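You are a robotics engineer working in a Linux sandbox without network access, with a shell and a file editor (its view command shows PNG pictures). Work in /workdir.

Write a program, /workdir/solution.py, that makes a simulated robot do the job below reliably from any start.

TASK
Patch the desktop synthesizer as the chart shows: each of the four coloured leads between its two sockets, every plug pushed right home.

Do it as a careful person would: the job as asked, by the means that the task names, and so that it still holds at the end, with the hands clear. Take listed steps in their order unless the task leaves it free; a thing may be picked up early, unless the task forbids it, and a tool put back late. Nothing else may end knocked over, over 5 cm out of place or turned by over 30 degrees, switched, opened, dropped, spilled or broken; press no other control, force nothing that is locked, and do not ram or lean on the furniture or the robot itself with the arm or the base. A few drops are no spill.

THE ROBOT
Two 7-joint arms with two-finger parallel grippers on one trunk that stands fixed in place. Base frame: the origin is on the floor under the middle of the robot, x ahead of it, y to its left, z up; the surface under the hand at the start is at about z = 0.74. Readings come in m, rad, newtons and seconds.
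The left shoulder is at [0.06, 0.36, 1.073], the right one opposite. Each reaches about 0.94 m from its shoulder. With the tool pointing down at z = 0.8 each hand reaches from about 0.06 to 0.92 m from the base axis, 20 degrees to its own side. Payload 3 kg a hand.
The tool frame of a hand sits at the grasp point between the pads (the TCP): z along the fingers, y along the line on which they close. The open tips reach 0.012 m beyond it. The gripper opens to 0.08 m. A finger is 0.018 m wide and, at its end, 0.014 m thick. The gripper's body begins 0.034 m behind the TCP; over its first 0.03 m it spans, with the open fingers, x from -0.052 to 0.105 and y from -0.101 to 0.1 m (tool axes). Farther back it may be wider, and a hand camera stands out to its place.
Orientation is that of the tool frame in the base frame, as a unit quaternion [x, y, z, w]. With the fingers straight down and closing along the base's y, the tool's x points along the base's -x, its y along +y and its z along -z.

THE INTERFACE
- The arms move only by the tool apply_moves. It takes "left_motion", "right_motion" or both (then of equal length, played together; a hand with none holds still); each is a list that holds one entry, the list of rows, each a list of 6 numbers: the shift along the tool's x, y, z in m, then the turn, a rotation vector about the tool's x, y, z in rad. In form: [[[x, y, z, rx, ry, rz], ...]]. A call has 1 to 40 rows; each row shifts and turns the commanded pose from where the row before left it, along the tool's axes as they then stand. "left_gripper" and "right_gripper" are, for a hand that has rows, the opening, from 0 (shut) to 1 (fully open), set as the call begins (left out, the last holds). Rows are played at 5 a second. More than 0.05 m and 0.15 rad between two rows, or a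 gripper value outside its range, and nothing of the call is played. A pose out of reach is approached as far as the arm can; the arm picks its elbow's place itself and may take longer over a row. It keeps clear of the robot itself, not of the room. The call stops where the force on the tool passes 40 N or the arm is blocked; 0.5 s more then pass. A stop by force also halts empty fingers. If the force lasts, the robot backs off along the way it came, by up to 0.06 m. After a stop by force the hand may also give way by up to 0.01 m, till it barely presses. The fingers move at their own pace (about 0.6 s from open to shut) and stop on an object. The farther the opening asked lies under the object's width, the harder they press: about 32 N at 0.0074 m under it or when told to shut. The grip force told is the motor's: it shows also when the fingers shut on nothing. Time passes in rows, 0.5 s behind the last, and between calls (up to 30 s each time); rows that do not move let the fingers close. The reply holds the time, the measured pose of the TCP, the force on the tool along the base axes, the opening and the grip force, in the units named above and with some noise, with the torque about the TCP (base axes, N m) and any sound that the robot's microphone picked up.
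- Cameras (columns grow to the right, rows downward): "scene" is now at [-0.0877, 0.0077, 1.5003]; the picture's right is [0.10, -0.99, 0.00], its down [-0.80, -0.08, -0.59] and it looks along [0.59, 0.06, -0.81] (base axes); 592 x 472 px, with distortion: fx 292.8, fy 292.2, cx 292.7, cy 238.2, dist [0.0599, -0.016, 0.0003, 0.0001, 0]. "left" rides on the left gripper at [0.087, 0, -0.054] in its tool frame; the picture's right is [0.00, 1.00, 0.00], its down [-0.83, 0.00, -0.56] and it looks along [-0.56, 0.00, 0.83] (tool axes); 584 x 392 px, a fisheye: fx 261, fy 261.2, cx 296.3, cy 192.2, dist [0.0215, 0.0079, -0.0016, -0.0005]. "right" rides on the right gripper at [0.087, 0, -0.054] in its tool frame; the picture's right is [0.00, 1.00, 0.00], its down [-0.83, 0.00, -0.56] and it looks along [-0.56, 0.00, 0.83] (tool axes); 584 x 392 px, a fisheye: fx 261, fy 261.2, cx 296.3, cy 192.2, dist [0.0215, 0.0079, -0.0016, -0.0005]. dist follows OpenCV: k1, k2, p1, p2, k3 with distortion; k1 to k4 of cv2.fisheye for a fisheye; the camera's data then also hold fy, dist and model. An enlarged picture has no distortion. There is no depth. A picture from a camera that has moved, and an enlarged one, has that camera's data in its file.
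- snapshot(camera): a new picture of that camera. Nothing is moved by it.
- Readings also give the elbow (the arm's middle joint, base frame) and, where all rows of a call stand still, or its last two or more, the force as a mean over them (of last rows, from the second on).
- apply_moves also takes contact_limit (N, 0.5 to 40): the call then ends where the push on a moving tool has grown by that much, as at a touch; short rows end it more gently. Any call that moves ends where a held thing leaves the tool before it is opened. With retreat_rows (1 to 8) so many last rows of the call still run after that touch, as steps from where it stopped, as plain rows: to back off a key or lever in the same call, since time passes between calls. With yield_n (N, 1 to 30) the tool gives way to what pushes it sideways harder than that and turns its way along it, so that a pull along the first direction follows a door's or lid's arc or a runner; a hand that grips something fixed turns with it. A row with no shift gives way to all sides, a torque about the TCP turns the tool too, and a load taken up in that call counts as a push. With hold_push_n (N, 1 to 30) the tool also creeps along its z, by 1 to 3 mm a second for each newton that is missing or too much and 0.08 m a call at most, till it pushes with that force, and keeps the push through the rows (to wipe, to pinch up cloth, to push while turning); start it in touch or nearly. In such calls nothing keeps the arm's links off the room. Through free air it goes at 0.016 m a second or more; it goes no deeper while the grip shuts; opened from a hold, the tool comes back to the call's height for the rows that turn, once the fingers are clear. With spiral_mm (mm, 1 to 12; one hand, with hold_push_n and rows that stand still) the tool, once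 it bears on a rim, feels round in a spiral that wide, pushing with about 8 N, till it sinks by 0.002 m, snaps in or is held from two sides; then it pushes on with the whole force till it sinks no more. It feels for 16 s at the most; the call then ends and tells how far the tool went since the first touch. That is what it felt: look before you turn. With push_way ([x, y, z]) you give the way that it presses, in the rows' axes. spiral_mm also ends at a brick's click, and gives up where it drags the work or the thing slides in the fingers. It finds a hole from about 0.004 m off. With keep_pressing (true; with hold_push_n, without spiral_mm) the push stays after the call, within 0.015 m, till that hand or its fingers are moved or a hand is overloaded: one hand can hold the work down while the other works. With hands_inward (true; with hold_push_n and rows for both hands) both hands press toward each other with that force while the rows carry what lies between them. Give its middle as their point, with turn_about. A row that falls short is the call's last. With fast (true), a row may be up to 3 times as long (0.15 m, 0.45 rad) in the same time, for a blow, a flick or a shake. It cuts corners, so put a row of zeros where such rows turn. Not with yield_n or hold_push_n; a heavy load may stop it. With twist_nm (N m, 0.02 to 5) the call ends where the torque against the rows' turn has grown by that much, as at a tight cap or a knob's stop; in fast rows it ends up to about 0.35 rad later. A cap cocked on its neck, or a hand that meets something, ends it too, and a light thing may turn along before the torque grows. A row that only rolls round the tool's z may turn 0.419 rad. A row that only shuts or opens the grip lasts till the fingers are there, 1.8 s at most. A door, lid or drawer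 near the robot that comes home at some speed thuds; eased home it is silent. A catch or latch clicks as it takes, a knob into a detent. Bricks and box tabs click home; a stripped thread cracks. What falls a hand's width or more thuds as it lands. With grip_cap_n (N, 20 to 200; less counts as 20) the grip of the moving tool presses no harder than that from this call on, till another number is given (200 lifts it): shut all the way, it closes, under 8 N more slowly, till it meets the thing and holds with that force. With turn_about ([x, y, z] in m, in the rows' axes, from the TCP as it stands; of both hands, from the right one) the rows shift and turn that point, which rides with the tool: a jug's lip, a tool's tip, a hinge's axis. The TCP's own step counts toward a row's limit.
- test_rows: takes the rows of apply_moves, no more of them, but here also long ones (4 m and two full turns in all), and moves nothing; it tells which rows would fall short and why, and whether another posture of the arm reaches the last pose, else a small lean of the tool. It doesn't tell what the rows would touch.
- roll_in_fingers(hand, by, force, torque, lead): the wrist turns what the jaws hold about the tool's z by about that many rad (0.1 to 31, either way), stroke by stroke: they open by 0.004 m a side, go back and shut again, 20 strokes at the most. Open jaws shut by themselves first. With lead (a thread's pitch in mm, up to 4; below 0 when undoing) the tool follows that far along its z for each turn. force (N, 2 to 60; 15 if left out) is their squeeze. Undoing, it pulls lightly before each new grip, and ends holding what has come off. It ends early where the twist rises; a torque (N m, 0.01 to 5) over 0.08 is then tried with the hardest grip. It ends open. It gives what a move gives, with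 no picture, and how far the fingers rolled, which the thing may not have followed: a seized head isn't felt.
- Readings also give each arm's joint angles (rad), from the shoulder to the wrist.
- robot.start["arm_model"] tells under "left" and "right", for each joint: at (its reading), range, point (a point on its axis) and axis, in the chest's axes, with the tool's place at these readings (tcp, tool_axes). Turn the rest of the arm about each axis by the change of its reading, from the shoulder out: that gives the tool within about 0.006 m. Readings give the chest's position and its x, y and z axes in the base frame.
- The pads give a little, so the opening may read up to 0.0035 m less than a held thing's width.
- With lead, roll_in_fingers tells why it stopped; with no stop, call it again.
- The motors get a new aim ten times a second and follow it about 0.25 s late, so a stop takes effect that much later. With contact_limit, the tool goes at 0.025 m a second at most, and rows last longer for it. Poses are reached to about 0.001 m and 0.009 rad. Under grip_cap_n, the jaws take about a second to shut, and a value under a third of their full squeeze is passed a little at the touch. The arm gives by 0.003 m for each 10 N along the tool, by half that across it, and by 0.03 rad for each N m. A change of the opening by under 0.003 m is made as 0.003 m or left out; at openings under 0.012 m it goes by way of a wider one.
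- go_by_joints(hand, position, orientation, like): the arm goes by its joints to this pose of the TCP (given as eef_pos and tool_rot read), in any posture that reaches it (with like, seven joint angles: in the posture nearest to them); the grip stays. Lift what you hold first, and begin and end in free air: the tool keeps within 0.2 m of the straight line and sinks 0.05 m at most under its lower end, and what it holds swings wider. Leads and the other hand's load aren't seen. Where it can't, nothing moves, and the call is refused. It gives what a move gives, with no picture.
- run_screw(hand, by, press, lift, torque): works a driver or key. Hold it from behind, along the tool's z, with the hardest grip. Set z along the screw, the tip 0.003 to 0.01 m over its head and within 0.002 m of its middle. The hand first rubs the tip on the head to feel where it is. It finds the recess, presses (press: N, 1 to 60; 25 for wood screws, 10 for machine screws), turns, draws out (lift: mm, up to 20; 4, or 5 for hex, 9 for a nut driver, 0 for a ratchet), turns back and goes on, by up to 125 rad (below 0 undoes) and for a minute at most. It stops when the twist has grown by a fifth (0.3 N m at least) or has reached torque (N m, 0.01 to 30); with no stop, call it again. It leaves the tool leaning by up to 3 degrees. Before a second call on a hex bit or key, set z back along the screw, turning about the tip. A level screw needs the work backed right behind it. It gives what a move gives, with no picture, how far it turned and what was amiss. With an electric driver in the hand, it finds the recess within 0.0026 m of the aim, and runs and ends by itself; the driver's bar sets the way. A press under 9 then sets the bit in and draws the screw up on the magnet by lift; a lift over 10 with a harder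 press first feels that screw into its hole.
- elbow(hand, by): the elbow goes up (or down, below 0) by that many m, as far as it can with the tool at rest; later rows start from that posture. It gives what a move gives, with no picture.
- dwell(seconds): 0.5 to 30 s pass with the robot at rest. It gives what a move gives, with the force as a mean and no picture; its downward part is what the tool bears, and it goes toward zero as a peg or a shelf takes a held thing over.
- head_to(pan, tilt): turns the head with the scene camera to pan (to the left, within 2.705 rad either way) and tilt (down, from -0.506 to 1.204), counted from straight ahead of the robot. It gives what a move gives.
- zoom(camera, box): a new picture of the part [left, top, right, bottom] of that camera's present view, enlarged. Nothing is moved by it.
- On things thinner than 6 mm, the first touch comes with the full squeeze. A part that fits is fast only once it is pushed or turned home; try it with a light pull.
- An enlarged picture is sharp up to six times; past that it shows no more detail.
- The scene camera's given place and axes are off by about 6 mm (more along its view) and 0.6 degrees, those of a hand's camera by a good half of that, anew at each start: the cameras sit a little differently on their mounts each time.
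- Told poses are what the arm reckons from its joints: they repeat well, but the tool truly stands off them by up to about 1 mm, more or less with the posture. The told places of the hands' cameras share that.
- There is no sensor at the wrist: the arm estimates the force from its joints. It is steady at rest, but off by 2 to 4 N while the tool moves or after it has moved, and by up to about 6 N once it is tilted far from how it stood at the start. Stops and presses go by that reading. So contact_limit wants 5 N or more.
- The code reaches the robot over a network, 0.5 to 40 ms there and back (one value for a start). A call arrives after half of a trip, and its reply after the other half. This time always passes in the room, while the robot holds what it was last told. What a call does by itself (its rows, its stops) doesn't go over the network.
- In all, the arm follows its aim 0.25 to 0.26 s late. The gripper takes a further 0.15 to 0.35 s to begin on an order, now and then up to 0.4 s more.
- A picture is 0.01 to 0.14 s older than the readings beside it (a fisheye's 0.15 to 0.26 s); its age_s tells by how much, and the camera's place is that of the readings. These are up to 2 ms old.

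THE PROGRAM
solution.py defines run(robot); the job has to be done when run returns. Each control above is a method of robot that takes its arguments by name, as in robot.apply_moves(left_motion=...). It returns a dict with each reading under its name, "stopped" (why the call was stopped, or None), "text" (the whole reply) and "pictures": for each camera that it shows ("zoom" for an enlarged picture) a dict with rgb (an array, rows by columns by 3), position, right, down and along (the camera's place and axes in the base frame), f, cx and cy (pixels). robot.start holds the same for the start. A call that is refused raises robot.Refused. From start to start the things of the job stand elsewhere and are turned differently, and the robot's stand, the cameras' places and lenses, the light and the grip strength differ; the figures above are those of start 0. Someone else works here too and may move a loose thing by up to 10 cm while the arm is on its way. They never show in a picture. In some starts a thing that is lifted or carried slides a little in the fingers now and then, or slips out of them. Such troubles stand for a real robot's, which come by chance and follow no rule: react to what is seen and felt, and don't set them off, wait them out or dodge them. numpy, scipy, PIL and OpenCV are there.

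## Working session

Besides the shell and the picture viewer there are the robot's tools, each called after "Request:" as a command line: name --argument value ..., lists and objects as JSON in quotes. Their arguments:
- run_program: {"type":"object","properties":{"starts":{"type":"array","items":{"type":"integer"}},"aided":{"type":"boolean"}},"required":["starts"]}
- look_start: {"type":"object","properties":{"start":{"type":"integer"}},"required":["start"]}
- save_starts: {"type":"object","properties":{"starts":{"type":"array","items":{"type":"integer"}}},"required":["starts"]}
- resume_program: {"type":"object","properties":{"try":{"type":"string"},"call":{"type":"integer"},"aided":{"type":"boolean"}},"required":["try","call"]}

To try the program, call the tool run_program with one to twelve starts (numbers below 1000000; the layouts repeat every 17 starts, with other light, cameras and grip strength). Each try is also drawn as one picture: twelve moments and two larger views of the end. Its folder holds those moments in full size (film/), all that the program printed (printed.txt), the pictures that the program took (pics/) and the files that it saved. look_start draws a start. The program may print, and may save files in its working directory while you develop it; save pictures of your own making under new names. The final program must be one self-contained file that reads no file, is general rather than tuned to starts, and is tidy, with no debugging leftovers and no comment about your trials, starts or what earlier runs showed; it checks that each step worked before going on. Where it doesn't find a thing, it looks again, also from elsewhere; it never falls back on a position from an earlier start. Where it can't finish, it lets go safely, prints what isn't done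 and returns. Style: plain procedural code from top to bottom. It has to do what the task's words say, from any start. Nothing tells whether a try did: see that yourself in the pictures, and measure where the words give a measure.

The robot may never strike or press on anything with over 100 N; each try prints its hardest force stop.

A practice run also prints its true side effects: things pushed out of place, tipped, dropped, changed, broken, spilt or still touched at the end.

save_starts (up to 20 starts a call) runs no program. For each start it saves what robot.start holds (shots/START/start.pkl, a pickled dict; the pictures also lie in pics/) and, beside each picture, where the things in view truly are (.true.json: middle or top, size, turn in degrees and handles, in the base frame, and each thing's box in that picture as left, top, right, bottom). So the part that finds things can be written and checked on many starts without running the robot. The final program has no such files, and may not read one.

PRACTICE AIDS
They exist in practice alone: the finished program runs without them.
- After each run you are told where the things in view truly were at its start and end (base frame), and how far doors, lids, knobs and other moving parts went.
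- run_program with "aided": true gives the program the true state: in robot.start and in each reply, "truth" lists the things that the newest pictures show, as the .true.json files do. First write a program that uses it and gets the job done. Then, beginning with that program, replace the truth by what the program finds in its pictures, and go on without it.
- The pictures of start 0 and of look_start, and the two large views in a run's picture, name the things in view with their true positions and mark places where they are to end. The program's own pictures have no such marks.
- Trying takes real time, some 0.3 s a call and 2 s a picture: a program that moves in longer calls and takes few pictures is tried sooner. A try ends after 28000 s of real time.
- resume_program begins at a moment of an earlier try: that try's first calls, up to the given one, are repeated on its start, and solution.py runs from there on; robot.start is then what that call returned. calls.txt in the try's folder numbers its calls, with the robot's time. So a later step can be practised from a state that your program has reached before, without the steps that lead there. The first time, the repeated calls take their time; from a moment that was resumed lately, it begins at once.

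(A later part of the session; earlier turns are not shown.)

View /workdir/runs/040_start65/film.png

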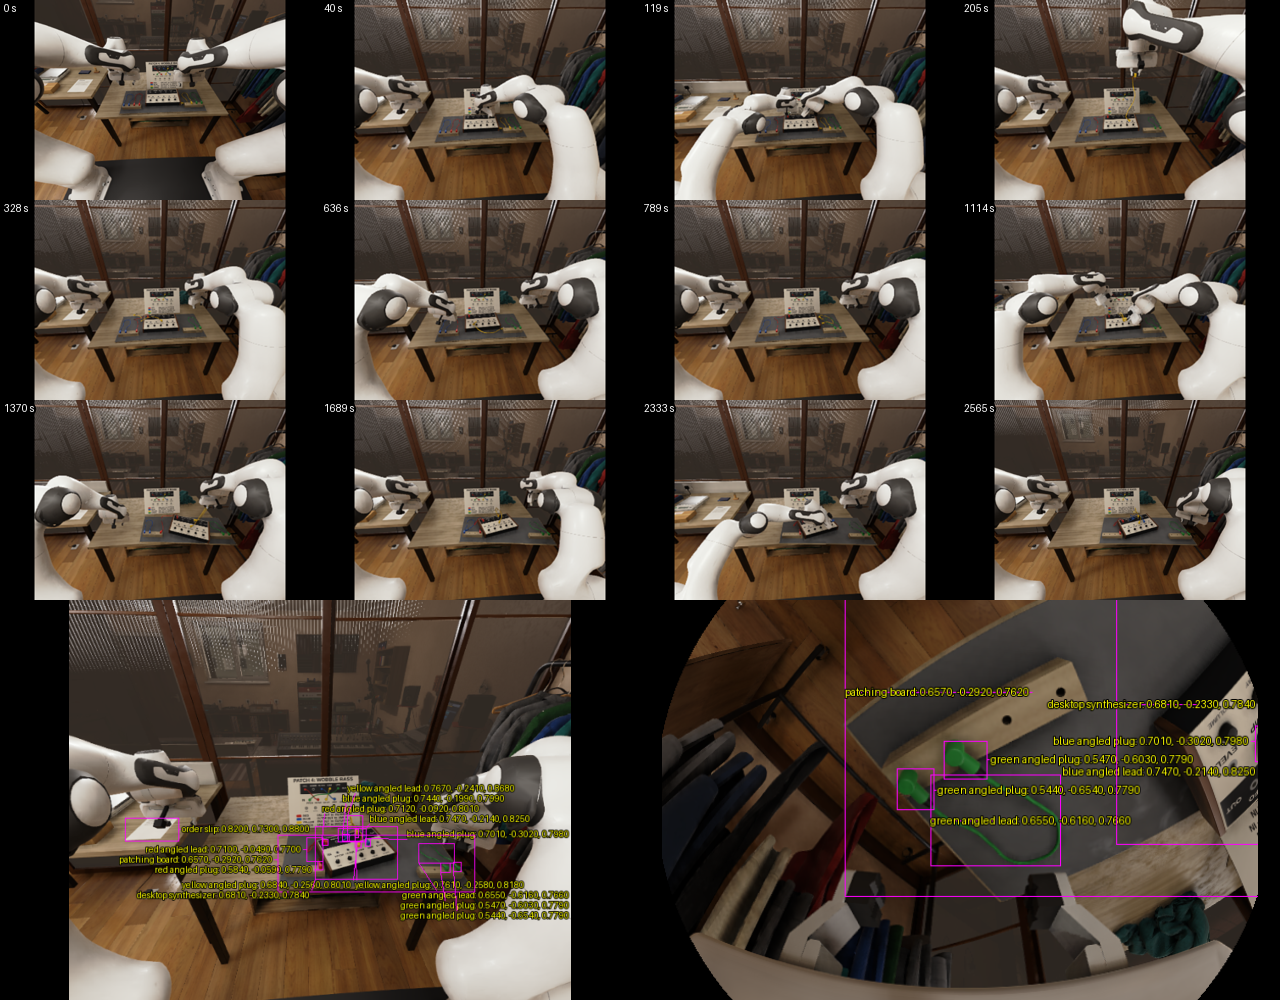

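```bash
cd /workdir && ls && wc -l src/*.py && cat src/10_head.py src/20_move.py
```

```text
__pycache__
ba.py
build.sh
drift.py
e.py
e6.py
ed.py
geo.py
ik.py
lg.sh
lib0.py
m.png
m1.png
meas.py
mont.py
off.py
pics
runs
shots
show.py
solution.py
src
src_v1
src_v2
src_v3
src_v4
src_v5
src_v6_simple
src_v7
start0
t.py
t1.py
t2.out
t2.py
t3.py
t4.py
t5.py
tab.py
x.py
  141 src/10_head.py
  118 src/20_move.py
  217 src/30_see.py
   45 src/35_chart.py
  147 src/40_plug.py
   96 src/45_look.py
  555 src/50_patch.py
   41 src/90_run.py
   66 src/dev.py
 1426 total
"""Patch the desktop synthesizer as its chart shows."""
from contextlib import suppress
from types import SimpleNamespace

import cv2
import numpy as np
from scipy import ndimage
from scipy.optimize import least_squares
from scipy.spatial.transform import Rotation

# The patching board, in its own frame: u away from the player, v to the left, heights from the floor (m).
DESK_Z, MAT_Z, RACK_Z, PANEL_Z, CHEEK_Z = 0.740, 0.7514, 0.7855, 0.8026, 0.8055
NAMES = ["OSC OUT", "NOISE OUT", "FILTER OUT", "ENV OUT", "LFO OUT",
         "PITCH IN", "FILTER IN", "CUTOFF IN", "AMP IN", "LEVEL IN"]
SOCKETS = np.array([[0.058, 0.124 - 0.055 * k, PANEL_Z] for k in range(5)]
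                   + [[-0.012, 0.096 - 0.055 * k, PANEL_Z] for k in range(5)])
HOLES = np.array([[-0.110, side * (0.225 + 0.048 * k), RACK_Z] for k in range(4) for side in (1, -1)])
PLACES = np.vstack([SOCKETS, HOLES])
KNOBS = np.array([[-0.065, 0.06 * k, PANEL_Z] for k in range(-2, 3)])

# A plug, in its own frame: the origin on its top, z down the pin, the side arm and the cord along -x (m).
BODY_R, BODY_L, BEVEL, PLUG_L, PIN_R = 0.008, 0.018, 0.0012, 0.048, 0.0032
ARM_R, ARM_Z, ARM_L, HEAD_Z = 0.006, 0.008, 0.023, 0.009
TIP_Z, HANG_L, HOME_SLACK = PLUG_L - HEAD_Z, 0.40, 0.002

# Hue (degrees), its tolerance and the least saturation of each lead.
COLOURS = {"red": (1, 10, 0.4), "blue": (221, 16, 0.3), "yellow": (45, 13, 0.62), "green": (118, 30, 0.3)}
PANEL_COLOUR = np.array([1.05, 1.0, 0.91])

# The robot.
SHOULDER = {"left": np.array([0.06, 0.36]), "right": np.array([0.06, -0.36])}
OTHER = {"left": "right", "right": "left"}
SIDE = {"left": 1, "right": -1}
DOWN = np.diag([-1.0, 1.0, -1.0])
UP = np.array([0.0, 0.0, 1.0])
FULL_GAP, GRIP_GAP, FULL_STRETCH, WRIST_RANGE = 0.08, 0.034, 0.796, (-3.5, 1.95)
EASY_POSTURE = [-0.2, 0.15, 0.0, 2.0, 0.0, 1.0, -0.2]
CAMERA_PLACE = np.array([0.087, 0.0, -0.054])
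CAMERA_AXES = np.array([[0.0, -0.826, -0.563], [1.0, 0.0, 0.0], [0.0, -0.563, 0.826]])

bot = SimpleNamespace(robot=None, now=None, lens={}, mount={}, gains={}, rise={}, board=np.zeros(4),
                      mat=np.zeros(3), patch={}, standing={}, home=set(), dice=np.random.default_rng(0))


class Trouble(Exception):
    """A step did not work."""


# ---------------------------------------------------------------- geometry

def turn(vector):
    return Rotation.from_rotvec(vector).as_matrix()


def turn_vector(rot):
    return Rotation.from_matrix(rot).as_rotvec()


def unit(vector):
    return vector / (np.linalg.norm(vector, axis=-1, keepdims=True) + 1e-12)


def wrap(angle):
    return (angle + np.pi) % (2 * np.pi) - np.pi


def steps(span, step):
    """Even steps from -span to span."""
    return np.arange(-round(span / step), round(span / step) + 1) * step


def spread(*axes):
    """Every combination of the values on the axes, one to a row."""
    return np.stack(np.meshgrid(*axes, indexing="ij"), -1).reshape(-1, len(axes))


def pointing(yaw, lean=0.0):
    """The fingers down, the hand's camera looking along yaw, the finger tips leaning that way."""
    return turn([0, 0, yaw]) @ turn([0, -lean, 0]) @ DOWN


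def heading(rot):
    """The yaw of a tool or plug frame, as pointing() takes it."""
    return np.arctan2(-rot[0, 1], rot[1, 1])


def on_board(points, board=None):
    """Board frame to base frame. A board's place is x, y, yaw and a small rise."""
    x, y, yaw, rise = bot.board if board is None else board
    return np.asarray(points) @ turn([0, 0, yaw]).T + [x, y, rise]


def to_board(points):
    x, y, yaw, rise = bot.board
    return (np.asarray(points) - [x, y, rise]) @ turn([0, 0, yaw])


def on_mat(points):
    """Like on_board, for the mat and its racks: they stay where they are if the synthesizer slides."""
    return on_board(points, np.r_[bot.mat, bot.board[3]])


def foot_of(place):
    """The mouth of a socket or of a rack's hole."""
    return (on_board if place < len(SOCKETS) else on_mat)(PLACES[place])


def reach(hand, point):
    return np.linalg.norm(np.asarray(point)[..., :2] - SHOULDER[hand], axis=-1)


def to_wrist(hand, place, rot):
    """The way from the shoulder to the wrist."""
    return place - 0.19 * rot[:, 2] - np.r_[SHOULDER[hand], 1.073]


def bearing(hand, point):
    way = np.asarray(point)[:2] - SHOULDER[hand]
    return np.arctan2(way[1], way[0])


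def wrist_angle(hand, place, rot):
    """The last joint's angle, roughly, with the tool at this pose and the elbow up."""
    x, y, _ = (0.6 * to_wrist(hand, place, rot) - 0.24 * UP) @ rot
    middle = np.mean(WRIST_RANGE)
    return middle + wrap(SIDE[hand] * np.arctan2(-y, -x) - middle)


def reaches(hand, place, rot):
    return (np.linalg.norm(to_wrist(hand, place, rot)) < FULL_STRETCH
            and WRIST_RANGE[0] < wrist_angle(hand, place, rot) < WRIST_RANGE[1])


def within_reach(hand, place, limit):
    return place - np.r_[unit(place[:2] - SHOULDER[hand]) * max(0, reach(hand, place) - limit), 0]


def nearer_hand(point):
    return min(SIDE, key=lambda hand: reach(hand, point))


# ---------------------------------------------------------------- moving

def tool(hand):
    """The measured place and axes of a hand's tool."""
    return np.array(bot.now[hand + "_eef_pos"]), Rotation.from_quat(bot.now[hand + "_tool_rot"]).as_matrix()


def gap(hand):
    return bot.now[hand + "_finger_gap"]


def holds(hand):
    return 0.002 < gap(hand) < 0.02


def play(hand, rows, opening=None, **options):
    """Play rows with one hand; tells whether they all ran."""
    if opening is not None:
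        options[hand + "_gripper"] = float(opening / FULL_GAP)
    for first in range(0, len(rows), 40):
        options[hand + "_motion"] = [np.asarray(rows[first:first + 40], float).tolist()]
        bot.now = bot.robot.apply_moves(**options)
        if bot.now["stopped"]:
            return False
    return True


def rows_through(hand, poses, step, count=None):
    """Rows that lead from where the tool is through the poses in straight lines."""
    place, rot = tool(hand)
    rows = []
    for goal, goal_rot in poses:
        sine = np.cross(rot[:, 2], goal_rot[:, 2])
        tilt = unit(sine) * np.arctan2(np.linalg.norm(sine), rot[:, 2] @ goal_rot[:, 2])
        first, tilted, last = (wrist_angle(hand, *pose) for pose in ((place, rot), (goal, turn(tilt) @ rot), (goal, goal_rot)))
        roll = SIDE[hand] * (first + wrap(tilted - first) - last)
        needed = max(1, np.linalg.norm(goal - place) / step, np.hypot(roll, np.linalg.norm(tilt)) / 0.11)
        shares = np.linspace(0, 1, (count or int(np.ceil(needed))) + 1)
        rots = [turn(tilt * share) @ rot @ turn(roll * share * UP) for share in shares]
        rows += [np.r_[(goal - place) @ before * shares[1], turn_vector(before.T @ after)]
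                 for before, after in zip(rots, rots[1:])]
        place, rot = goal, goal_rot
    return rows


def travel(hand, poses, step=0.035, opening=None, within=0.003, **options):
    """Go through the poses and end near the last; tells whether the tool got there."""
    goal, goal_rot = poses[-1]
    for _ in range(3):
        if not play(hand, rows_through(hand, poses, step), opening, **options):
            return False
        place, rot = tool(hand)
        off, askew = np.linalg.norm(goal - place), np.linalg.norm(turn_vector(rot.T @ goal_rot))
        if off < within and askew < max(0.015, 8 * within):
            break
        poses = poses[-1:]
    return off < max(within, 0.003) and askew < 0.04


def go(hand, place, rot, **options):
    return travel(hand, [(np.asarray(place, float), rot)], **options)


def go_together(poses):
    """Both hands at once, each to its pose."""
    bot.now = bot.robot.apply_moves(**{hand + "_motion": [np.array(rows_through(hand, [pose], 0.035, 40)).tolist()]
                                       for hand, pose in poses.items()})


def shift(hand, way, **options):
    place, rot = tool(hand)
    return go(hand, place + way, rot, **options)


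def fingers(hand, opening):
    play(hand, np.zeros((4, 6)), opening)


def push_down(hand, force, rows, **options):
    """Press straight down; tells whether something was heard to snap in."""
    play(hand, np.zeros((rows, 6)), hold_push_n=force, push_way=(-UP @ tool(hand)[1]).tolist(), **options)
    return "snap" in bot.now["text"] or "click" in bot.now["text"]


def withdraw(hand):
    """Let go and rise straight up."""
    if bot.now[hand + "_ft_force"][2] > 10:
        push_down(hand, 5, rows=4)
    play(hand, np.outer([0.002, 0, 0, 0, 0.012, 0.016, 0.016], np.r_[UP @ tool(hand)[1], 0, 0, 0]), GRIP_GAP)


def approach(hand, place, rot, opening=None):
    """Go over everything on the board to a pose."""
    here, here_rot = tool(hand)
    over = lambda point: np.r_[point[:2], max(point[2], 0.865)]
    if not travel(hand, [(over(here), here_rot), (over(place), rot), (place, rot)], opening=opening):
        raise Trouble(f"the {hand} hand did not get where it was sent")


def rest(hand):
    """Up and out to the hand's own side, with the elbow brought back up if it has wandered off."""
    place, rot = tool(hand)
    aside = np.array([0.62, 0.48 * SIDE[hand], 1.03])
    if np.linalg.norm(place - aside) > 0.01:
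        travel(hand, [(np.r_[place[:2], max(place[2], 0.93)], rot), (aside, DOWN)], within=0.01)
        if abs(bot.now[hand + "_joint angles"][2]) > 0.4:
            with suppress(bot.robot.Refused):
                bot.now = bot.robot.go_by_joints(hand=hand, position=aside.tolist(), orientation=[0, 1, 0, 0],
                                                 like=EASY_POSTURE)


def use(hand):
    """Make room for a hand, and take the heights as its own camera measured them."""
    if not holds(OTHER[hand]):
        rest(OTHER[hand])
    bot.board[3] = bot.rise[hand]
```

```bash
cd /workdir && cat src/50_patch.py src/90_run.py src/dev.py build.sh
```

```text
# ---------------------------------------------------------------- holding a plug
# A hold is the middle of the plug's head in the tool's frame, and the lean of the tool at which the pin is upright.

CARRY_Z, GRIP_DEPTH, PAD_MIDDLE = 0.834, 0.006, 0.0065
LEANS = np.radians([0, 5, 10, 15, 20])


def easiest_yaw(hand, point, lean, wanted, swing):
    """The yaw nearest to the wanted one at which a hand reaches a point with this lean; None if there is none."""
    for yaw in sorted(wanted + steps(swing, 0.087), key=lambda yaw: abs(yaw - wanted)):
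        if reaches(hand, point, pointing(yaw, lean)):
            return yaw
    return None


def plan_move(hand, point, plug_yaw, socket):
    """The cost, lean and yaw with which a hand best takes a plug to a socket; None if it can't."""
    plans = []
    for lean in LEANS:
        here = easiest_yaw(hand, point, lean, plug_yaw, 0.53)
        there = easiest_yaw(hand, foot_of(socket) + BODY_L * UP, lean, bot.board[2], 1.05)
        if here is not None and there is not None:
            plans.append((lean + abs(here - plug_yaw) + 0.3 * abs(there - bot.board[2]), lean, here))
    return min(plans, default=None)


def must_hold(hand):
    if not holds(hand):
        raise Trouble(f"the plug slipped out of the {hand} hand")


def grip(hand, point, plug_rot, lean, opening=GRIP_GAP):
    """Come down along a plug's axis and shut the fingers on its head. Gives the hold."""
    rot = plug_rot @ turn([0, -lean, 0])
    place = point + (GRIP_DEPTH - HEAD_Z) * plug_rot[:, 2] - PAD_MIDDLE * rot[:, 2]
    approach(hand, place - 0.03 * plug_rot[:, 2], rot, opening)
    if not go(hand, place, rot, step=0.008, within=0.0008, contact_limit=10):
        raise Trouble("something is in the way of the fingers")
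    fingers(hand, 0.0)
    if not 0.012 < gap(hand) < 0.0175:
        fingers(hand, opening)
        raise Trouble("the fingers did not close on the plug's head")
    place, rot = tool(hand)
    return (point - place) @ rot * [1, 0, 1], lean


def clear_sides(hand, point, yaw):
    """Pass the open fingers along both sides of a standing plug, to push away what lies against it."""
    rot = pointing(yaw)
    approach(hand, point + rot @ [0.03, 0, -0.04], rot, 0.028)
    go(hand, point + rot @ [0.03, 0, -0.006], rot, step=0.008, contact_limit=8)
    shift(hand, rot @ [-0.05, 0, 0], step=0.008, contact_limit=12)
    shift(hand, 0.04 * UP)


def pick(colour, place, sockets):
    """Draw a plug out of where it stands, with a hand that can take it to its socket. Gives the hand and the hold."""
    foot = foot_of(place)
    hand = max(SIDE, key=lambda hand: SIDE[hand] * PLACES[place, 1]) if place >= len(SOCKETS) else nearer_hand(foot)
    for attempt in range(3):
        plug = look_at(hand, colour, place)
        if plug is None:
            raise Trouble(f"no {colour} plug stands where one was seen")
        point, yaw, proud = plug
        plan = plan_move(hand, point, yaw, sockets[hand])
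        note("plan", colour, NAMES[sockets[hand]], hand, plan)
        if plan is None:
            hand = OTHER[hand]
            continue
        axis = unit(point - foot + 0.008 * UP) if proud > 0.005 else UP
        try:
            held = grip(hand, point, turn(np.cross(UP, axis)) @ pointing(plan[2]), plan[1])
        except Trouble as trouble:
            note("TROUBLE", trouble)
            shift(hand, 0.04 * UP)
            clear_sides(hand, point, yaw)
            continue
        if place < len(SOCKETS) and not shift(hand, 0.005 * axis, step=0.001, contact_limit=8):
            push_down(hand, 30, rows=14, yield_n=3)
            withdraw(hand)
            raise Trouble(f"the {colour} plug sits fast in {NAMES[place]}")
        bot.home.discard(place)
        bot.standing[colour].remove(place)
        shift(hand, (0.045 - proud) * axis, step=0.015)
        must_hold(hand)
        return hand, held
    raise Trouble(f"the {colour} plug cannot be taken")


def holding(hand, held):
    """The middle of the held plug's head and its axes in the base frame."""
    place, rot = tool(hand)
    return place + rot @ held[0], rot @ turn([0, held[1], 0])


def tip(hand, held):
    point, rot = holding(hand, held)
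    return point + TIP_Z * rot[:, 2]


def tip_at(held, point, yaw):
    """The tool's pose that puts the held plug's tip on the point, with the pin as upright as the hand may lean."""
    rot = pointing(yaw, np.clip(held[1], -0.6, 0.5))
    return point - rot @ (held[0] + TIP_Z * turn([0, held[1], 0])[:, 2]), rot


def socket_yaw(hand, held, socket, swing=0.0):
    yaw = easiest_yaw(hand, foot_of(socket) + BODY_L * UP, np.clip(held[1], -0.6, 0.5), bot.board[2] + swing, np.pi)
    if yaw is None:
        raise Trouble(f"the {hand} hand cannot reach {NAMES[socket]} as it holds the plug")
    return yaw


def carry(hand, held, socket):
    """Bring the held plug over a socket, by way of the strip between the two rows."""
    goal, yaw = SOCKETS[socket], socket_yaw(hand, held, socket)
    lane, side = max(goal[0], 0.02), np.clip(to_board(tip(hand, held))[1], -0.2, 0.2)
    place, rot = tool(hand)
    way = [(place + max(0, CARRY_Z - tip(hand, held)[2]) * UP, rot)]
    way += [tip_at(held, on_board([u, v, CARRY_Z]), yaw)
            for u, v in ((lane, side), (lane, goal[1] + 0.2 * side), goal[:2])]
    arrived = travel(hand, way, step=0.025)
    must_hold(hand)
    if not arrived:
        raise Trouble(f"the plug did not get to {NAMES[socket]}")


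# ---------------------------------------------------------------- plugging in

def watching_pose(hand, point, plug_yaw):
    """A pose from which a hand's camera sees a plug at this point and yaw from the side, past what the hand holds."""
    wanted = -1.13 * SIDE[hand]
    for yaw in sorted(steps(2.0, 0.087), key=lambda yaw: abs(yaw - wanted)):
        pose = point + turn(yaw * UP) @ [-0.17, 0.045 * SIDE[hand] * holds(hand), 0.09], pointing(yaw, 0.58)
        if abs(np.sin(yaw - plug_yaw)) > 0.75 and reaches(hand, *pose):
            return pose
    raise Trouble(f"the {hand} hand cannot look at the plug from the side")


def two_views(hand, held, socket):
    """The held plug over its socket, through its own hand's camera and from the side through the other's."""
    view = snapshot(hand)
    seen, pixels = sight_sockets(view, 0.008)
    fit_board([(view, seen, pixels)])
    mouth, watcher = foot_of(socket), OTHER[hand]
    go(watcher, *watching_pose(watcher, mouth + 0.035 * UP, heading(tool(hand)[1])), within=0.01,
       opening=None if holds(watcher) else 0.06)
    own, side = (close_up(camera, tip(hand, held) + 0.012 * UP, 0.055) for camera in (hand, watcher))
    ring = find_ring(side, socket, mouth, 0.009)
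    if ring is not None:
        side["eye"] = side["eye"] + mouth - ring
    keep("side", side, own, held, tool(hand), socket, bot.board, seen, ring)
    return own, side, bool(seen) or ring is not None


def measure_hold(hand, colour, held, views):
    """How the plug sits in the fingers now; it may have slid or turned, though seldom by much."""
    point, rot = holding(hand, held)
    place, tool_rot = tool(hand)
    least, seen = 0.7, held
    for swing, slide in ((0.32, 0.005), (2.4, 0.009)):
        rots = [rot @ turn([0, pitch, 0]) for pitch in steps(swing, 0.08)]
        shifts = spread(steps(slide, 0.001), [0], steps(slide, 0.001)) @ rot.T
        rough = best_fit(views, colour, point, rots, shifts, 0.0012, 0.8)[:2]
        head, axes, score = closer_fit(views, colour, *rough, [1, 1, 1, 0, 1, 1], 0.8)
        note("fit", (head - point) @ rot * 1000, np.degrees(np.arctan2(*(axes[:, 2] @ rot)[[0, 2]])), score)
        if score > least:
            seen = (head - place) @ tool_rot, np.arctan2(*(axes[:, 2] @ tool_rot)[[0, 2]])
        if score > 1.0:
            break
        least = max(score + 0.15, 0.75)
    return seen


def cord_across(views, mouth, colours, margin):
    """The nearest point of a cord that runs within a margin of a socket's middle and the way to push it off, or None."""
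    points = mouth + spread(steps(0.03, 0.0015), steps(0.03, 0.0015), np.arange(0.002, 0.026, 0.002))
    points = (np.vstack([occupied(views, colour, points) for colour in colours]) - mouth) * [1, 1, 0]
    away = np.linalg.norm(points, axis=1)
    if np.sum(away < margin) < 4:
        return None
    near = points[away < away.min() + 0.008]
    way = np.cross(UP, main_direction(near))
    side = near.mean(axis=0) @ way
    way *= np.sign(side if abs(side) > 0.004 else points[away < 0.028].mean(axis=0) @ way) or 1
    note("cord", near.mean(axis=0) * 1000, way, len(near))
    return mouth + near.mean(axis=0), way


def sweep(hand, held, yaw, mouth, cord, way):
    """Push a cord aside with the held plug's pin."""
    first, last = cord - 0.011 * way, mouth + 0.03 * way
    go(hand, *tip_at(held, first + 0.012 * UP, yaw))
    travel(hand, [tip_at(held, point + 0.0015 * UP, yaw) for point in (first, last)], step=0.005, contact_limit=7)
    shift(hand, 0.025 * UP - 0.003 * way, step=0.01)


def enter(hand, held, yaw, point):
    """Lower the pin onto a point; tells whether it found a hole there."""
    depth = lambda: point[2] - tip(hand, held)[2]
    go(hand, *tip_at(held, point + 0.004 * UP, yaw), step=0.012, within=0.0006, contact_limit=10)
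    if not go(hand, *tip_at(held, point - 0.010 * UP, yaw), step=0.002, contact_limit=7) and depth() < 0.006:
        note("touched", depth() * 1000)
        push_down(hand, 9, rows=6, yield_n=3)
        note("eased", (tip(hand, held) - point) * 1000, bot.now[hand + "_ft_force"])
    must_hold(hand)
    if depth() < 0.004:
        shift(hand, (depth() + 0.004) * UP)
    return depth() > 0.004


def line_up(hand, colour, held, socket):
    """Hold the plug just over its socket, with no cord across that if it can be helped. Gives the hold and the yaw."""
    swings, sweeps, followed = [0.0, 1.2, -1.2, 2.2, -2.2], 0, False
    for _ in range(10):
        yaw = socket_yaw(hand, held, socket, swings[0])
        go(hand, *tip_at(held, foot_of(socket) + 0.013 * UP, yaw), step=0.012, contact_limit=10)
        *views, sighted = two_views(hand, held, socket)
        must_hold(hand)
        was, held, mouth = held, measure_hold(hand, colour, held, views), foot_of(socket)
        cord = cord_across(views, mouth, COLOURS, BODY_R + 0.002 - 0.002 * sweeps)
        if not -0.7 < held[1] < 0.65:
            raise Trouble("the plug has turned too far in the fingers")
        if not sighted and not followed:
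            follow_board(hand)
            carry(hand, held, socket)
            followed = True
        elif abs(held[1] - was[1]) > 0.12:
            continue
        elif cord and sweeps < 2:
            sweep(hand, held, yaw, mouth, *cord)
            sweeps += 1
        elif len(swings) > 1 and cord_across(views, mouth, [colour], BODY_R + 0.001):
            shift(hand, 0.02 * UP)
            swings.pop(0)
        else:
            return held, yaw
    raise Trouble(f"the {colour} plug cannot be lined up with {NAMES[socket]}")


def plug_in(hand, colour, held, socket):
    """Take the held plug to a socket, put it in and push it home."""
    carry(hand, held, socket)
    for attempt in range(4):
        (held, yaw), mouth = line_up(hand, colour, held, socket), foot_of(socket)
        spots = [mouth] + [mouth + 0.0022 * turn(k * np.pi / 3 * UP)[:, 0] for k in range(6 if attempt else 0)]
        if not any(enter(hand, held, yaw, spot) for spot in spots):
            continue
        upright = held[1] < 0.39
        snapped = upright and any(push_down(hand, 30, rows=14, yield_n=3) for _ in range(2))
        note("pushed", snapped, (tip(hand, held) - mouth) * 1000, bot.now[hand + "_ft_force"])
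        if snapped or not upright or attempt > 1:
            withdraw(hand)
            bot.standing[colour].append(socket)
            view = close_up(hand, mouth + 0.012 * UP, 0.04)
            keep("seated", view, colour, mouth)
            if snapped and is_home(standing_plug([view], colour, mouth, 0)):
                bot.home.add(socket)
            return
        shift(hand, (mouth[2] + 0.013 - tip(hand, held)[2]) * UP, step=0.012)
        must_hold(hand)
    raise Trouble(f"the {colour} plug does not go into {NAMES[socket]}")


def press_home(colour, socket):
    """Press on a plug that stands in its socket with the shut fingers; tells whether it is home then."""
    hand = nearer_hand(foot_of(socket))
    for presses in (2, 1, 0):
        plug = look_at(hand, colour, socket)
        if plug is None:
            raise Trouble(f"the {colour} plug is not in {NAMES[socket]}")
        if not presses or (presses == 1 and is_home(plug)):
            return is_home(plug)
        top = foot_of(socket) + (BODY_L + plug[2]) * UP
        yaw = bearing(hand, top)
        rot = pointing(yaw, next((lean for lean in LEANS if reaches(hand, top, pointing(yaw, lean))), 0))
        approach(hand, top + 0.008 * UP - 0.012 * rot[:, 2], rot, 0.0)
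        shift(hand, -0.012 * UP, step=0.003, contact_limit=7)
        push_down(hand, 30, rows=16)
        withdraw(hand)


# ---------------------------------------------------------------- fetching a plug that lies loose

HANDOVER, HIGH_REACH = np.array([0.52, 0.13, 0.96]), 0.61


def obstacles():
    """Points on the tops of the desk, the mat and all that stands on it."""
    blocks = [(on_mat([0, 0, DESK_Z]), 0.3, 0.6), (on_mat([-0.01, 0, MAT_Z]), 0.17, 0.41)]
    blocks += [(on_mat(HOLES[side::2].mean(axis=0)), 0.02, 0.1) for side in (0, 1)]
    blocks += [(on_board([0, 0, PANEL_Z]), 0.1, 0.16)]
    blocks += [(on_board([0, 0.167 * side, CHEEK_Z]), 0.1, 0.005) for side in (1, -1)]
    blocks += [(on_board(knob + 0.013 * UP), 0.01, 0.01) for knob in KNOBS]
    blocks += [(foot_of(k) + BODY_L * UP, 0.01, 0.01) for places in bot.standing.values() for k in places]
    return np.vstack([level_grid(*block, 0.005, bot.board[2]).reshape(-1, 3) for block in blocks])


def has_room(tops, place, rot, depth):
    """Whether the gripper keeps off these points at this pose, with none less than depth beyond its grasp point."""
    x, y, z = ((tops - place) @ rot).T
    jaws, bar = (abs(x) < 0.01) & (abs(y) < 0.023), (abs(x) < 0.03) & (abs(y) < 0.105)
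    mounts = (-0.056 < x) & (x < 0.112) & (abs(y) < 0.021)
    return not np.any(jaws & (z < depth) | bar & (z < -0.031) | mounts & (z < -0.043))


def pinch(hand, poses):
    """Shut the finger tips on a thin thing and lift it, at the first of these targets and attitudes that has room.

    Tells whether the fingers got there.
    """
    tops, poses = obstacles(), [(target - 0.007 * rot[:, 2], rot) for target, rot in poses]
    roomy = (pose for depth in (0.009, 0.005) for pose in poses if reaches(hand, *pose) and has_room(tops, *pose, depth))
    place, rot = next(roomy, (None, None))
    if place is None:
        return False
    with suppress(Trouble):
        approach(hand, place - 0.035 * rot[:, 2], rot, 0.02)
        if not go(hand, place, rot, step=0.004, contact_limit=7):
< truncated lines 320-343 >
... -0.3, 0.3, -0.5, 0.5, -0.75) if -0.25 < lean + rise < 0.75]
    poses = [(point + 0.028 * pin, turn(roll * pin) @ pointing(yaw + swing, lean))
             for roll in (0, 0.12, -0.12) for swing in (0, 0.25, -0.25, 0.45, -0.45) for lean in leans]
    return rot if pinch(hand, poses) and holds(hand) else None


def lay_down(hand):
    """Lay what a hand holds on the free mat on its side of the synthesizer, a little differently each time."""
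    place, rot = tool(hand)
    over = within_reach(hand, on_board([bot.dice.uniform(0.04, 0.09), 0.265 * SIDE[hand], 0.9]), 0.78)
    yaw = easiest_yaw(hand, over, 0.0, heading(rot) + bot.dice.uniform(-1.2, 1.2), np.pi) or 0.0
    way = [(np.r_[place[:2], max(place[2], over[2])], rot), (over, pointing(yaw))]
    travel(hand, way, within=0.02, contact_limit=10)
    go(hand, np.r_[tool(hand)[0][:2] - [0.04, 0], MAT_Z + 0.025], pointing(yaw), within=0.02, contact_limit=7)
    withdraw(hand)


def move_into_open(hand, colour, head):
    """Lift a plug that cannot be taken where it lies by the cord next to it, and lay it on the free mat."""
    views, = look_from(hand, np.r_[head[:2], 0.93], (0.9, 0.0, -0.9), [head], 0.11)
    keep("cord", list(views), colour, head, bot.board, bot.standing)
    space = head * [1, 1, 0] + spread(steps(0.1, 0.002), steps(0.1, 0.002), np.arange(MAT_Z, PANEL_Z + 0.035, 0.002))
    cord = occupied(views, colour, space)
    others = np.vstack([occupied(views, other, space) for other in COLOURS if other != colour])
    poses, away = [], bot.dice.uniform(0.04, 0.07)
    for point in sorted(cord[::8], key=lambda point: abs(np.linalg.norm(point - head) - away)):
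        piece = cord[np.linalg.norm(cord - point, axis=1) < 0.012]
        middle, (x, y, _) = piece.mean(axis=0), main_direction(piece)
        if len(piece) > 20 and np.all(np.linalg.norm((others - middle) * [1, 1, 0.7], axis=1) > 0.016):
            poses += [(middle, pointing(np.arctan2(y, x) + about)) for about in (0, np.pi)]
    if not pinch(hand, poses):
        raise Trouble(f"the {colour} cord cannot be taken")
    lay_down(hand)


def offer(holder, axes, spot):
    """Hold out the head of a plug that is held by its pin, with these axes in the tool. Gives the way to face it."""
    lean = min(0.85 - np.arcsin(axes[2, 2]) / 2, 1.15)
    facings = SIDE[holder] * (1.5 + np.array([0, -0.25, 0.25, -0.5, 0.5, -0.75]))
    facing = min(facings, key=lambda facing: max(2.2, abs(
        wrist_angle(OTHER[holder], spot, pointing(facing - np.pi, lean) @ axes) - np.mean(WRIST_RANGE))))
    (place, rot), offered = tool(holder), pointing(facing - np.pi, lean)
    way = [(np.r_[place[:2], max(place[2], 0.89)], rot), (spot + offered @ (0.028 * axes[:, 2] - 0.007 * UP), offered)]
    arrived = travel(holder, way, contact_limit=10)
    must_hold(holder)
    if not arrived:
        raise Trouble("the lead is caught")
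    return facing


def hand_over(holder, colour, plug_rot, spot, socket):
    """The free hand takes the head of a plug that the other holds by its pin. Gives its hold."""
    hand, axes = OTHER[holder], tool(holder)[1].T @ plug_rot
    plan = plan_move(hand, spot, bot.board[2], socket)
    for _ in range(3):
        axes = turn(-np.arctan2(axes[1, 2], axes[0, 2]) * UP) @ axes
        facing = offer(holder, axes, spot)
        offered = tool(holder)[1]
        point, rot, score = offered_plug(look_round(hand, spot, facing, 0.06), colour, spot, offered @ axes, offered[:, 1])
        must_hold(holder)
        if score < 0.6:
            continue
        axes = offered.T @ rot
        if reaches(hand, point, rot):
            go(hand, point - 0.1 * rot[:, 2], rot, within=0.02, opening=0.028)
            try:
                held = grip(hand, point, rot, plan[1] if plan else LEANS[-1], 0.028)
            except Trouble as trouble:
                note("TROUBLE", trouble)
                shift(hand, -0.1 * rot[:, 2])
                continue
            fingers(holder, 0.022)
            shift(holder, 0.05 * rot[:, 2] - 0.02 * offered[:, 2])
            return held
    raise Trouble(f"the {colour} plug cannot be handed over")


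def hoist(hand, lying):
    """Raise the held end of a lead over its lying plug until that hangs free."""
    rot = pointing(bot.board[2])
    above = within_reach(hand, np.r_[lying[:2] + 0.05 * rot[:2, 0], HANDOVER[2] + HANG_L], HIGH_REACH)
    shift(hand, max(0, 0.93 - tool(hand)[0][2]) * UP, step=0.02, contact_limit=12)
    raised = travel(hand, [(np.r_[above[:2], 1.0], rot), (above, rot)], within=0.02, contact_limit=12)
    must_hold(hand)
    if not raised:
        raise Trouble("the lead is caught")


def take_hanging(holder, colour, socket):
    """Turn the hanging plug's head to the free hand, which takes it. Gives that hand's hold."""
    hand, yaw = OTHER[holder], heading(tool(holder)[1])
    spot, facing = HANDOVER * [1, SIDE[holder], 1], 1.6 * SIDE[holder]
    offset = 0.04 * turn(yaw * UP)[:, 0] - HANG_L * UP
    plan = plan_move(hand, spot, bot.board[2], socket)
    for _ in range(6):
        go(holder, within_reach(holder, spot - offset, HIGH_REACH), pointing(yaw), step=0.012, within=0.02)
        bot.now = bot.robot.dwell(seconds=12)
        must_hold(holder)
        near = tool(holder)[0] + offset
        space = near + spread(steps(0.13, 0.003), steps(0.13, 0.003), steps(0.07, 0.003))
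        point, rot, score = loose_plug(look_round(hand, near, facing, 0.15), colour, space, hanging=True)
        swing = 0.8
        if score > 0.6:
            offset = point - tool(holder)[0]
            swing = wrap(facing - np.arctan2(rot[1, 2], rot[0, 2]))
        if score > 0.7 and abs(swing) < 0.5 and np.linalg.norm(point - spot) < 0.09 and point[2] > spot[2] - 0.03:
            try:
                return grip(hand, point, rot, plan[1] if plan else LEANS[-1])
            except Trouble as trouble:
                note("TROUBLE", trouble)
                shift(hand, -0.08 * rot[:, 2])
        shift(hand, turn(facing * UP) @ [-0.08, 0, 0], within=0.02)
        angle = wrist_angle(holder, tool(holder)[0], pointing(yaw + swing))
        swing -= SIDE[holder] * (angle - np.clip(angle, *WRIST_RANGE))
        yaw, offset = yaw + swing, turn(swing * UP) @ offset
    raise Trouble(f"the hanging {colour} plug cannot be taken")


def fetch(colour, head):
    """Patch a loose plug whose other end is in a socket: one hand lifts it by the pin, the other takes its head."""
    partner, = bot.standing[colour]
    socket, v = max(set(bot.patch[colour]) - {partner}), SOCKETS[partner, 1]
    holder = min(SIDE, key=lambda hand: max(reach(hand, head), reach(OTHER[hand], foot_of(socket)) - 0.05))
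    rot = take_pin(holder, colour, head)
    if rot is None:
        move_into_open(nearer_hand((head + 2 * foot_of(partner)) / 3), colour, head)
    else:
        held = hand_over(holder, colour, rot, on_board([-0.13, v, 0.93]), socket)
        use(OTHER[holder])
        plug_in(OTHER[holder], colour, held, socket)


def patch_hanging(colour, lying):
    """Patch a lead with a loose plug and none in a socket: lifted by one end it hangs, and the free hand takes it."""
    shares = [dict(zip(SIDE, pair)) for pair in (bot.patch[colour], bot.patch[colour][::-1])]
    sockets = min(shares, key=lambda share: max(reach(hand, foot_of(share[hand])) for hand in SIDE))
    if bot.standing[colour]:
        holder, held = pick(colour, bot.standing[colour][0], sockets)
    else:
        taken = (head for head in lying if take_pin(nearer_hand(head), colour, head) is not None)
        head = next(taken, None)
        if head is None:
            return move_into_open(nearer_hand(lying[0]), colour, lying[0])
        holder, held = nearer_hand(head), None
    hand, place = OTHER[holder], tool(holder)[0]
    try:
        hoist(holder, max(lying, key=lambda point: np.linalg.norm(point - place), default=place))
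        other_held = take_hanging(holder, colour, sockets[hand])
        mouth, yaw = foot_of(sockets[hand]), socket_yaw(hand, other_held, sockets[hand])
        go_together({holder: watching_pose(holder, mouth + 0.14 * UP, yaw),
                     hand: tip_at(other_held, mouth + [-0.06, 0.02 * SIDE[hand], 0.09], yaw)})
        use(hand)
        plug_in(hand, colour, other_held, sockets[hand])
    finally:
        let_go(hand)
        if held is not None and holds(holder):
            use(holder)
            plug_in(holder, colour, held, sockets[holder])
        let_go(holder)


def rescue(colour):
    """Take a step with a lead of which a plug is missing from the racks and the sockets."""
    lying, standing = lying_plugs(colour), bot.standing[colour]
    for place, foot in enumerate(map(foot_of, range(len(PLACES)))):
        if any(np.linalg.norm(head - foot - HEAD_Z * UP) < 0.014 for head in lying):
            if look_at(nearer_hand(foot), colour, place):
                return standing.append(place)
    if standing and standing[0] >= len(SOCKETS):
        patch_hanging(colour, lying)
    elif not lying:
        raise Trouble(f"a {colour} plug is nowhere to be seen")
    elif standing:
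        fetch(colour, lying[0])
    else:
        patch_hanging(colour, lying)


# ---------------------------------------------------------------- the job

def let_go(hand):
    """Set down what a hand holds and take the hand away."""
    if holds(hand):
        lay_down(hand)
    rest(hand)


def patch_end(colour, socket):
    """Get a plug of this colour home in the socket, from wherever the lead's plugs are."""
    unsure = False
    for _ in range(8):
        try:
            if unsure:
                take_stock(colour)
            standing, unsure = bot.standing[colour], False
            if socket in bot.home:
                return
            if len(standing) < 2:
                rescue(colour)
            elif socket in standing and press_home(colour, socket):
                bot.home.add(socket)
            else:
                source = socket if socket in standing else max(set(standing) - bot.home)
                hand, held = pick(colour, source, dict.fromkeys(SIDE, socket))
                plug_in(hand, colour, held, socket)
        except Trouble as trouble:
            note("TROUBLE", trouble)
            unsure = True
            for hand in SIDE:
                let_go(hand)
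            keep("top", close_up("scene", on_board([0, 0, PANEL_Z]), 0.45))
            note("lies", [(to_board(t["centre"]), t["tilt"]) for t in _truth[0] or [] if t["name"] == colour + " angled plug"])


def patch_all():
    """Outputs first, then inputs, the inner leads before the outer; so the cords keep off the sockets still wanted."""
    colours = sorted(COLOURS, key=lambda colour: min(bot.standing[colour], default=0))
    for end in (0, 1, 0, 1):
        for colour in colours:
            patch_end(colour, bot.patch[colour][end])
    for _ in range(2):
        before = set(bot.home)
        look_over()
        note("looked over", before - bot.home)
        if bot.home == before:
            break
        for colour in colours:
            for socket in before & set(bot.patch[colour]):
                patch_end(colour, socket)


def run(robot):
    bot.robot, bot.now = robot, robot.start
    bot.lens = dict(robot.start["pictures"])
    bot.mount = {camera: np.zeros(6) for camera in bot.lens}
    bot.gains = {camera: np.ones(3) for camera in bot.lens}
    try:
        find_board()
        bot.patch = read_chart()
        for hand in SIDE:
            calibrate(hand)
            rest(hand)
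        bot.mat = bot.board[:3].copy()
        bot.standing = survey_racks()
        note("racks", bot.standing)
        patch_all()
    except (Trouble, robot.Refused) as trouble:
        print("Stopped:", trouble)
    for hand in SIDE:
        let_go(hand)
    keep("top", close_up("scene", on_board([0, 0, PANEL_Z]), 0.45))
    undone = [f"{colour} in {NAMES[socket]}" for colour, pair in bot.patch.items() for socket in pair
              if socket not in bot.home]
    print("Not done:", ", ".join(undone) or "any of the patch") if undone or not bot.patch else print("Patched.")


# ---- development only
import pickle as _pickle, time as _time
np.set_printoptions(precision=3, suppress=True, linewidth=200)
_count = [0]
_kept = [0]
_cap = [1300]
def note(*a):
    f = lambda x: round(float(x), 3) if isinstance(x, (float, np.floating)) else tuple(map(f, x)) if isinstance(x, tuple) else x
    print(f"[{_count[0]}]", *map(f, a), flush=True, file=open("log.txt", "a"))
def keep(tag, *a):
    _kept[0] += 1
    def small(x):
        if isinstance(x, dict) and "rgb" in x: return dict(x, rgb=x["rgb"].clip(0, 255).round().astype(np.uint8), masks={})
        if isinstance(x, list): return [small(y) for y in x]
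        return x
    a = tuple(small(x) for x in a)
    _pickle.dump((a, _truth[0]), open(f"k{_count[0]:03d}_{tag}.pkl", "wb"))
_truth = [None]
class _Rec:
    def __init__(s, r):
        s.r = r; s.start = r.start; s.Refused = r.Refused; _truth[0] = r.start.get("truth")
    def __getattr__(s, name):
        def call(**k):
            _count[0] += 1
            if _count[0] > _cap[0]: raise SystemError("call cap")
            out = getattr(s.r, name)(**k)
            if out.get("pictures") and "truth" in out: _truth[0] = out["truth"]
            line = name
            if name == "apply_moves":
                h = "left" if "left_motion" in k else "right"
                heard = [l for l in out["text"].split("\n") if l.startswith("heard")]
                line = f"{h} n={len(k[h+'_motion'][0])} {({a: b for a, b in k.items() if 'motion' not in a})} -> t={out['time']} {out[h+'_eef_pos']} F={out[h+'_ft_force']} T={out[h+'_ft_torque']} gap={out[h+'_finger_gap']} q={out[h+'_joint angles']} {heard or ''} {(out['stopped'] or '')[:110]}"
            open("trace.txt", "a").write(f"{_count[0]} {line}\n")
            _pickle.dump((_count[0], dict(vars(bot), robot=None, now=None, lens=None)), open(f"state.pkl", "ab"))
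            return out
        return call
_run = run
def run(robot):
    t = _time.time()
    try:
        _run(_Rec(robot))
    finally:
        note("real time", _time.time() - t)


def _restore(robot, folder, call):
    import json, glob
    f = open(f"/workdir/runs/{folder}/state.pkl", "rb")
    try:
        while True:
            n, st = _pickle.load(f)
            if n > call: break
            state = st
    except EOFError:
        pass
    vars(bot).update(state)
    if 'mat' not in state: bot.mat = bot.board[:3].copy()
    bot.robot, bot.now, bot.lens = robot, robot.start, {}
    for cam in ("scene", "left", "right"):
        p = sorted(glob.glob(f"/workdir/runs/*{folder[3:]}/pics/*_{cam}.json"))[-1]
        v = {k: np.array(x) if isinstance(x, list) else x for k, x in json.load(open(p)).items()}
        v["rgb"] = cv2.imread(p[:-4] + "png")
        bot.lens[cam] = v
    settle()
#!/bin/bash
cd /workdir; cat src/[0-9]*.py src/dev.py $1 > solution.py; python3 -m pyflakes solution.py 2>/dev/null; python3 -m py_compile solution.py
```

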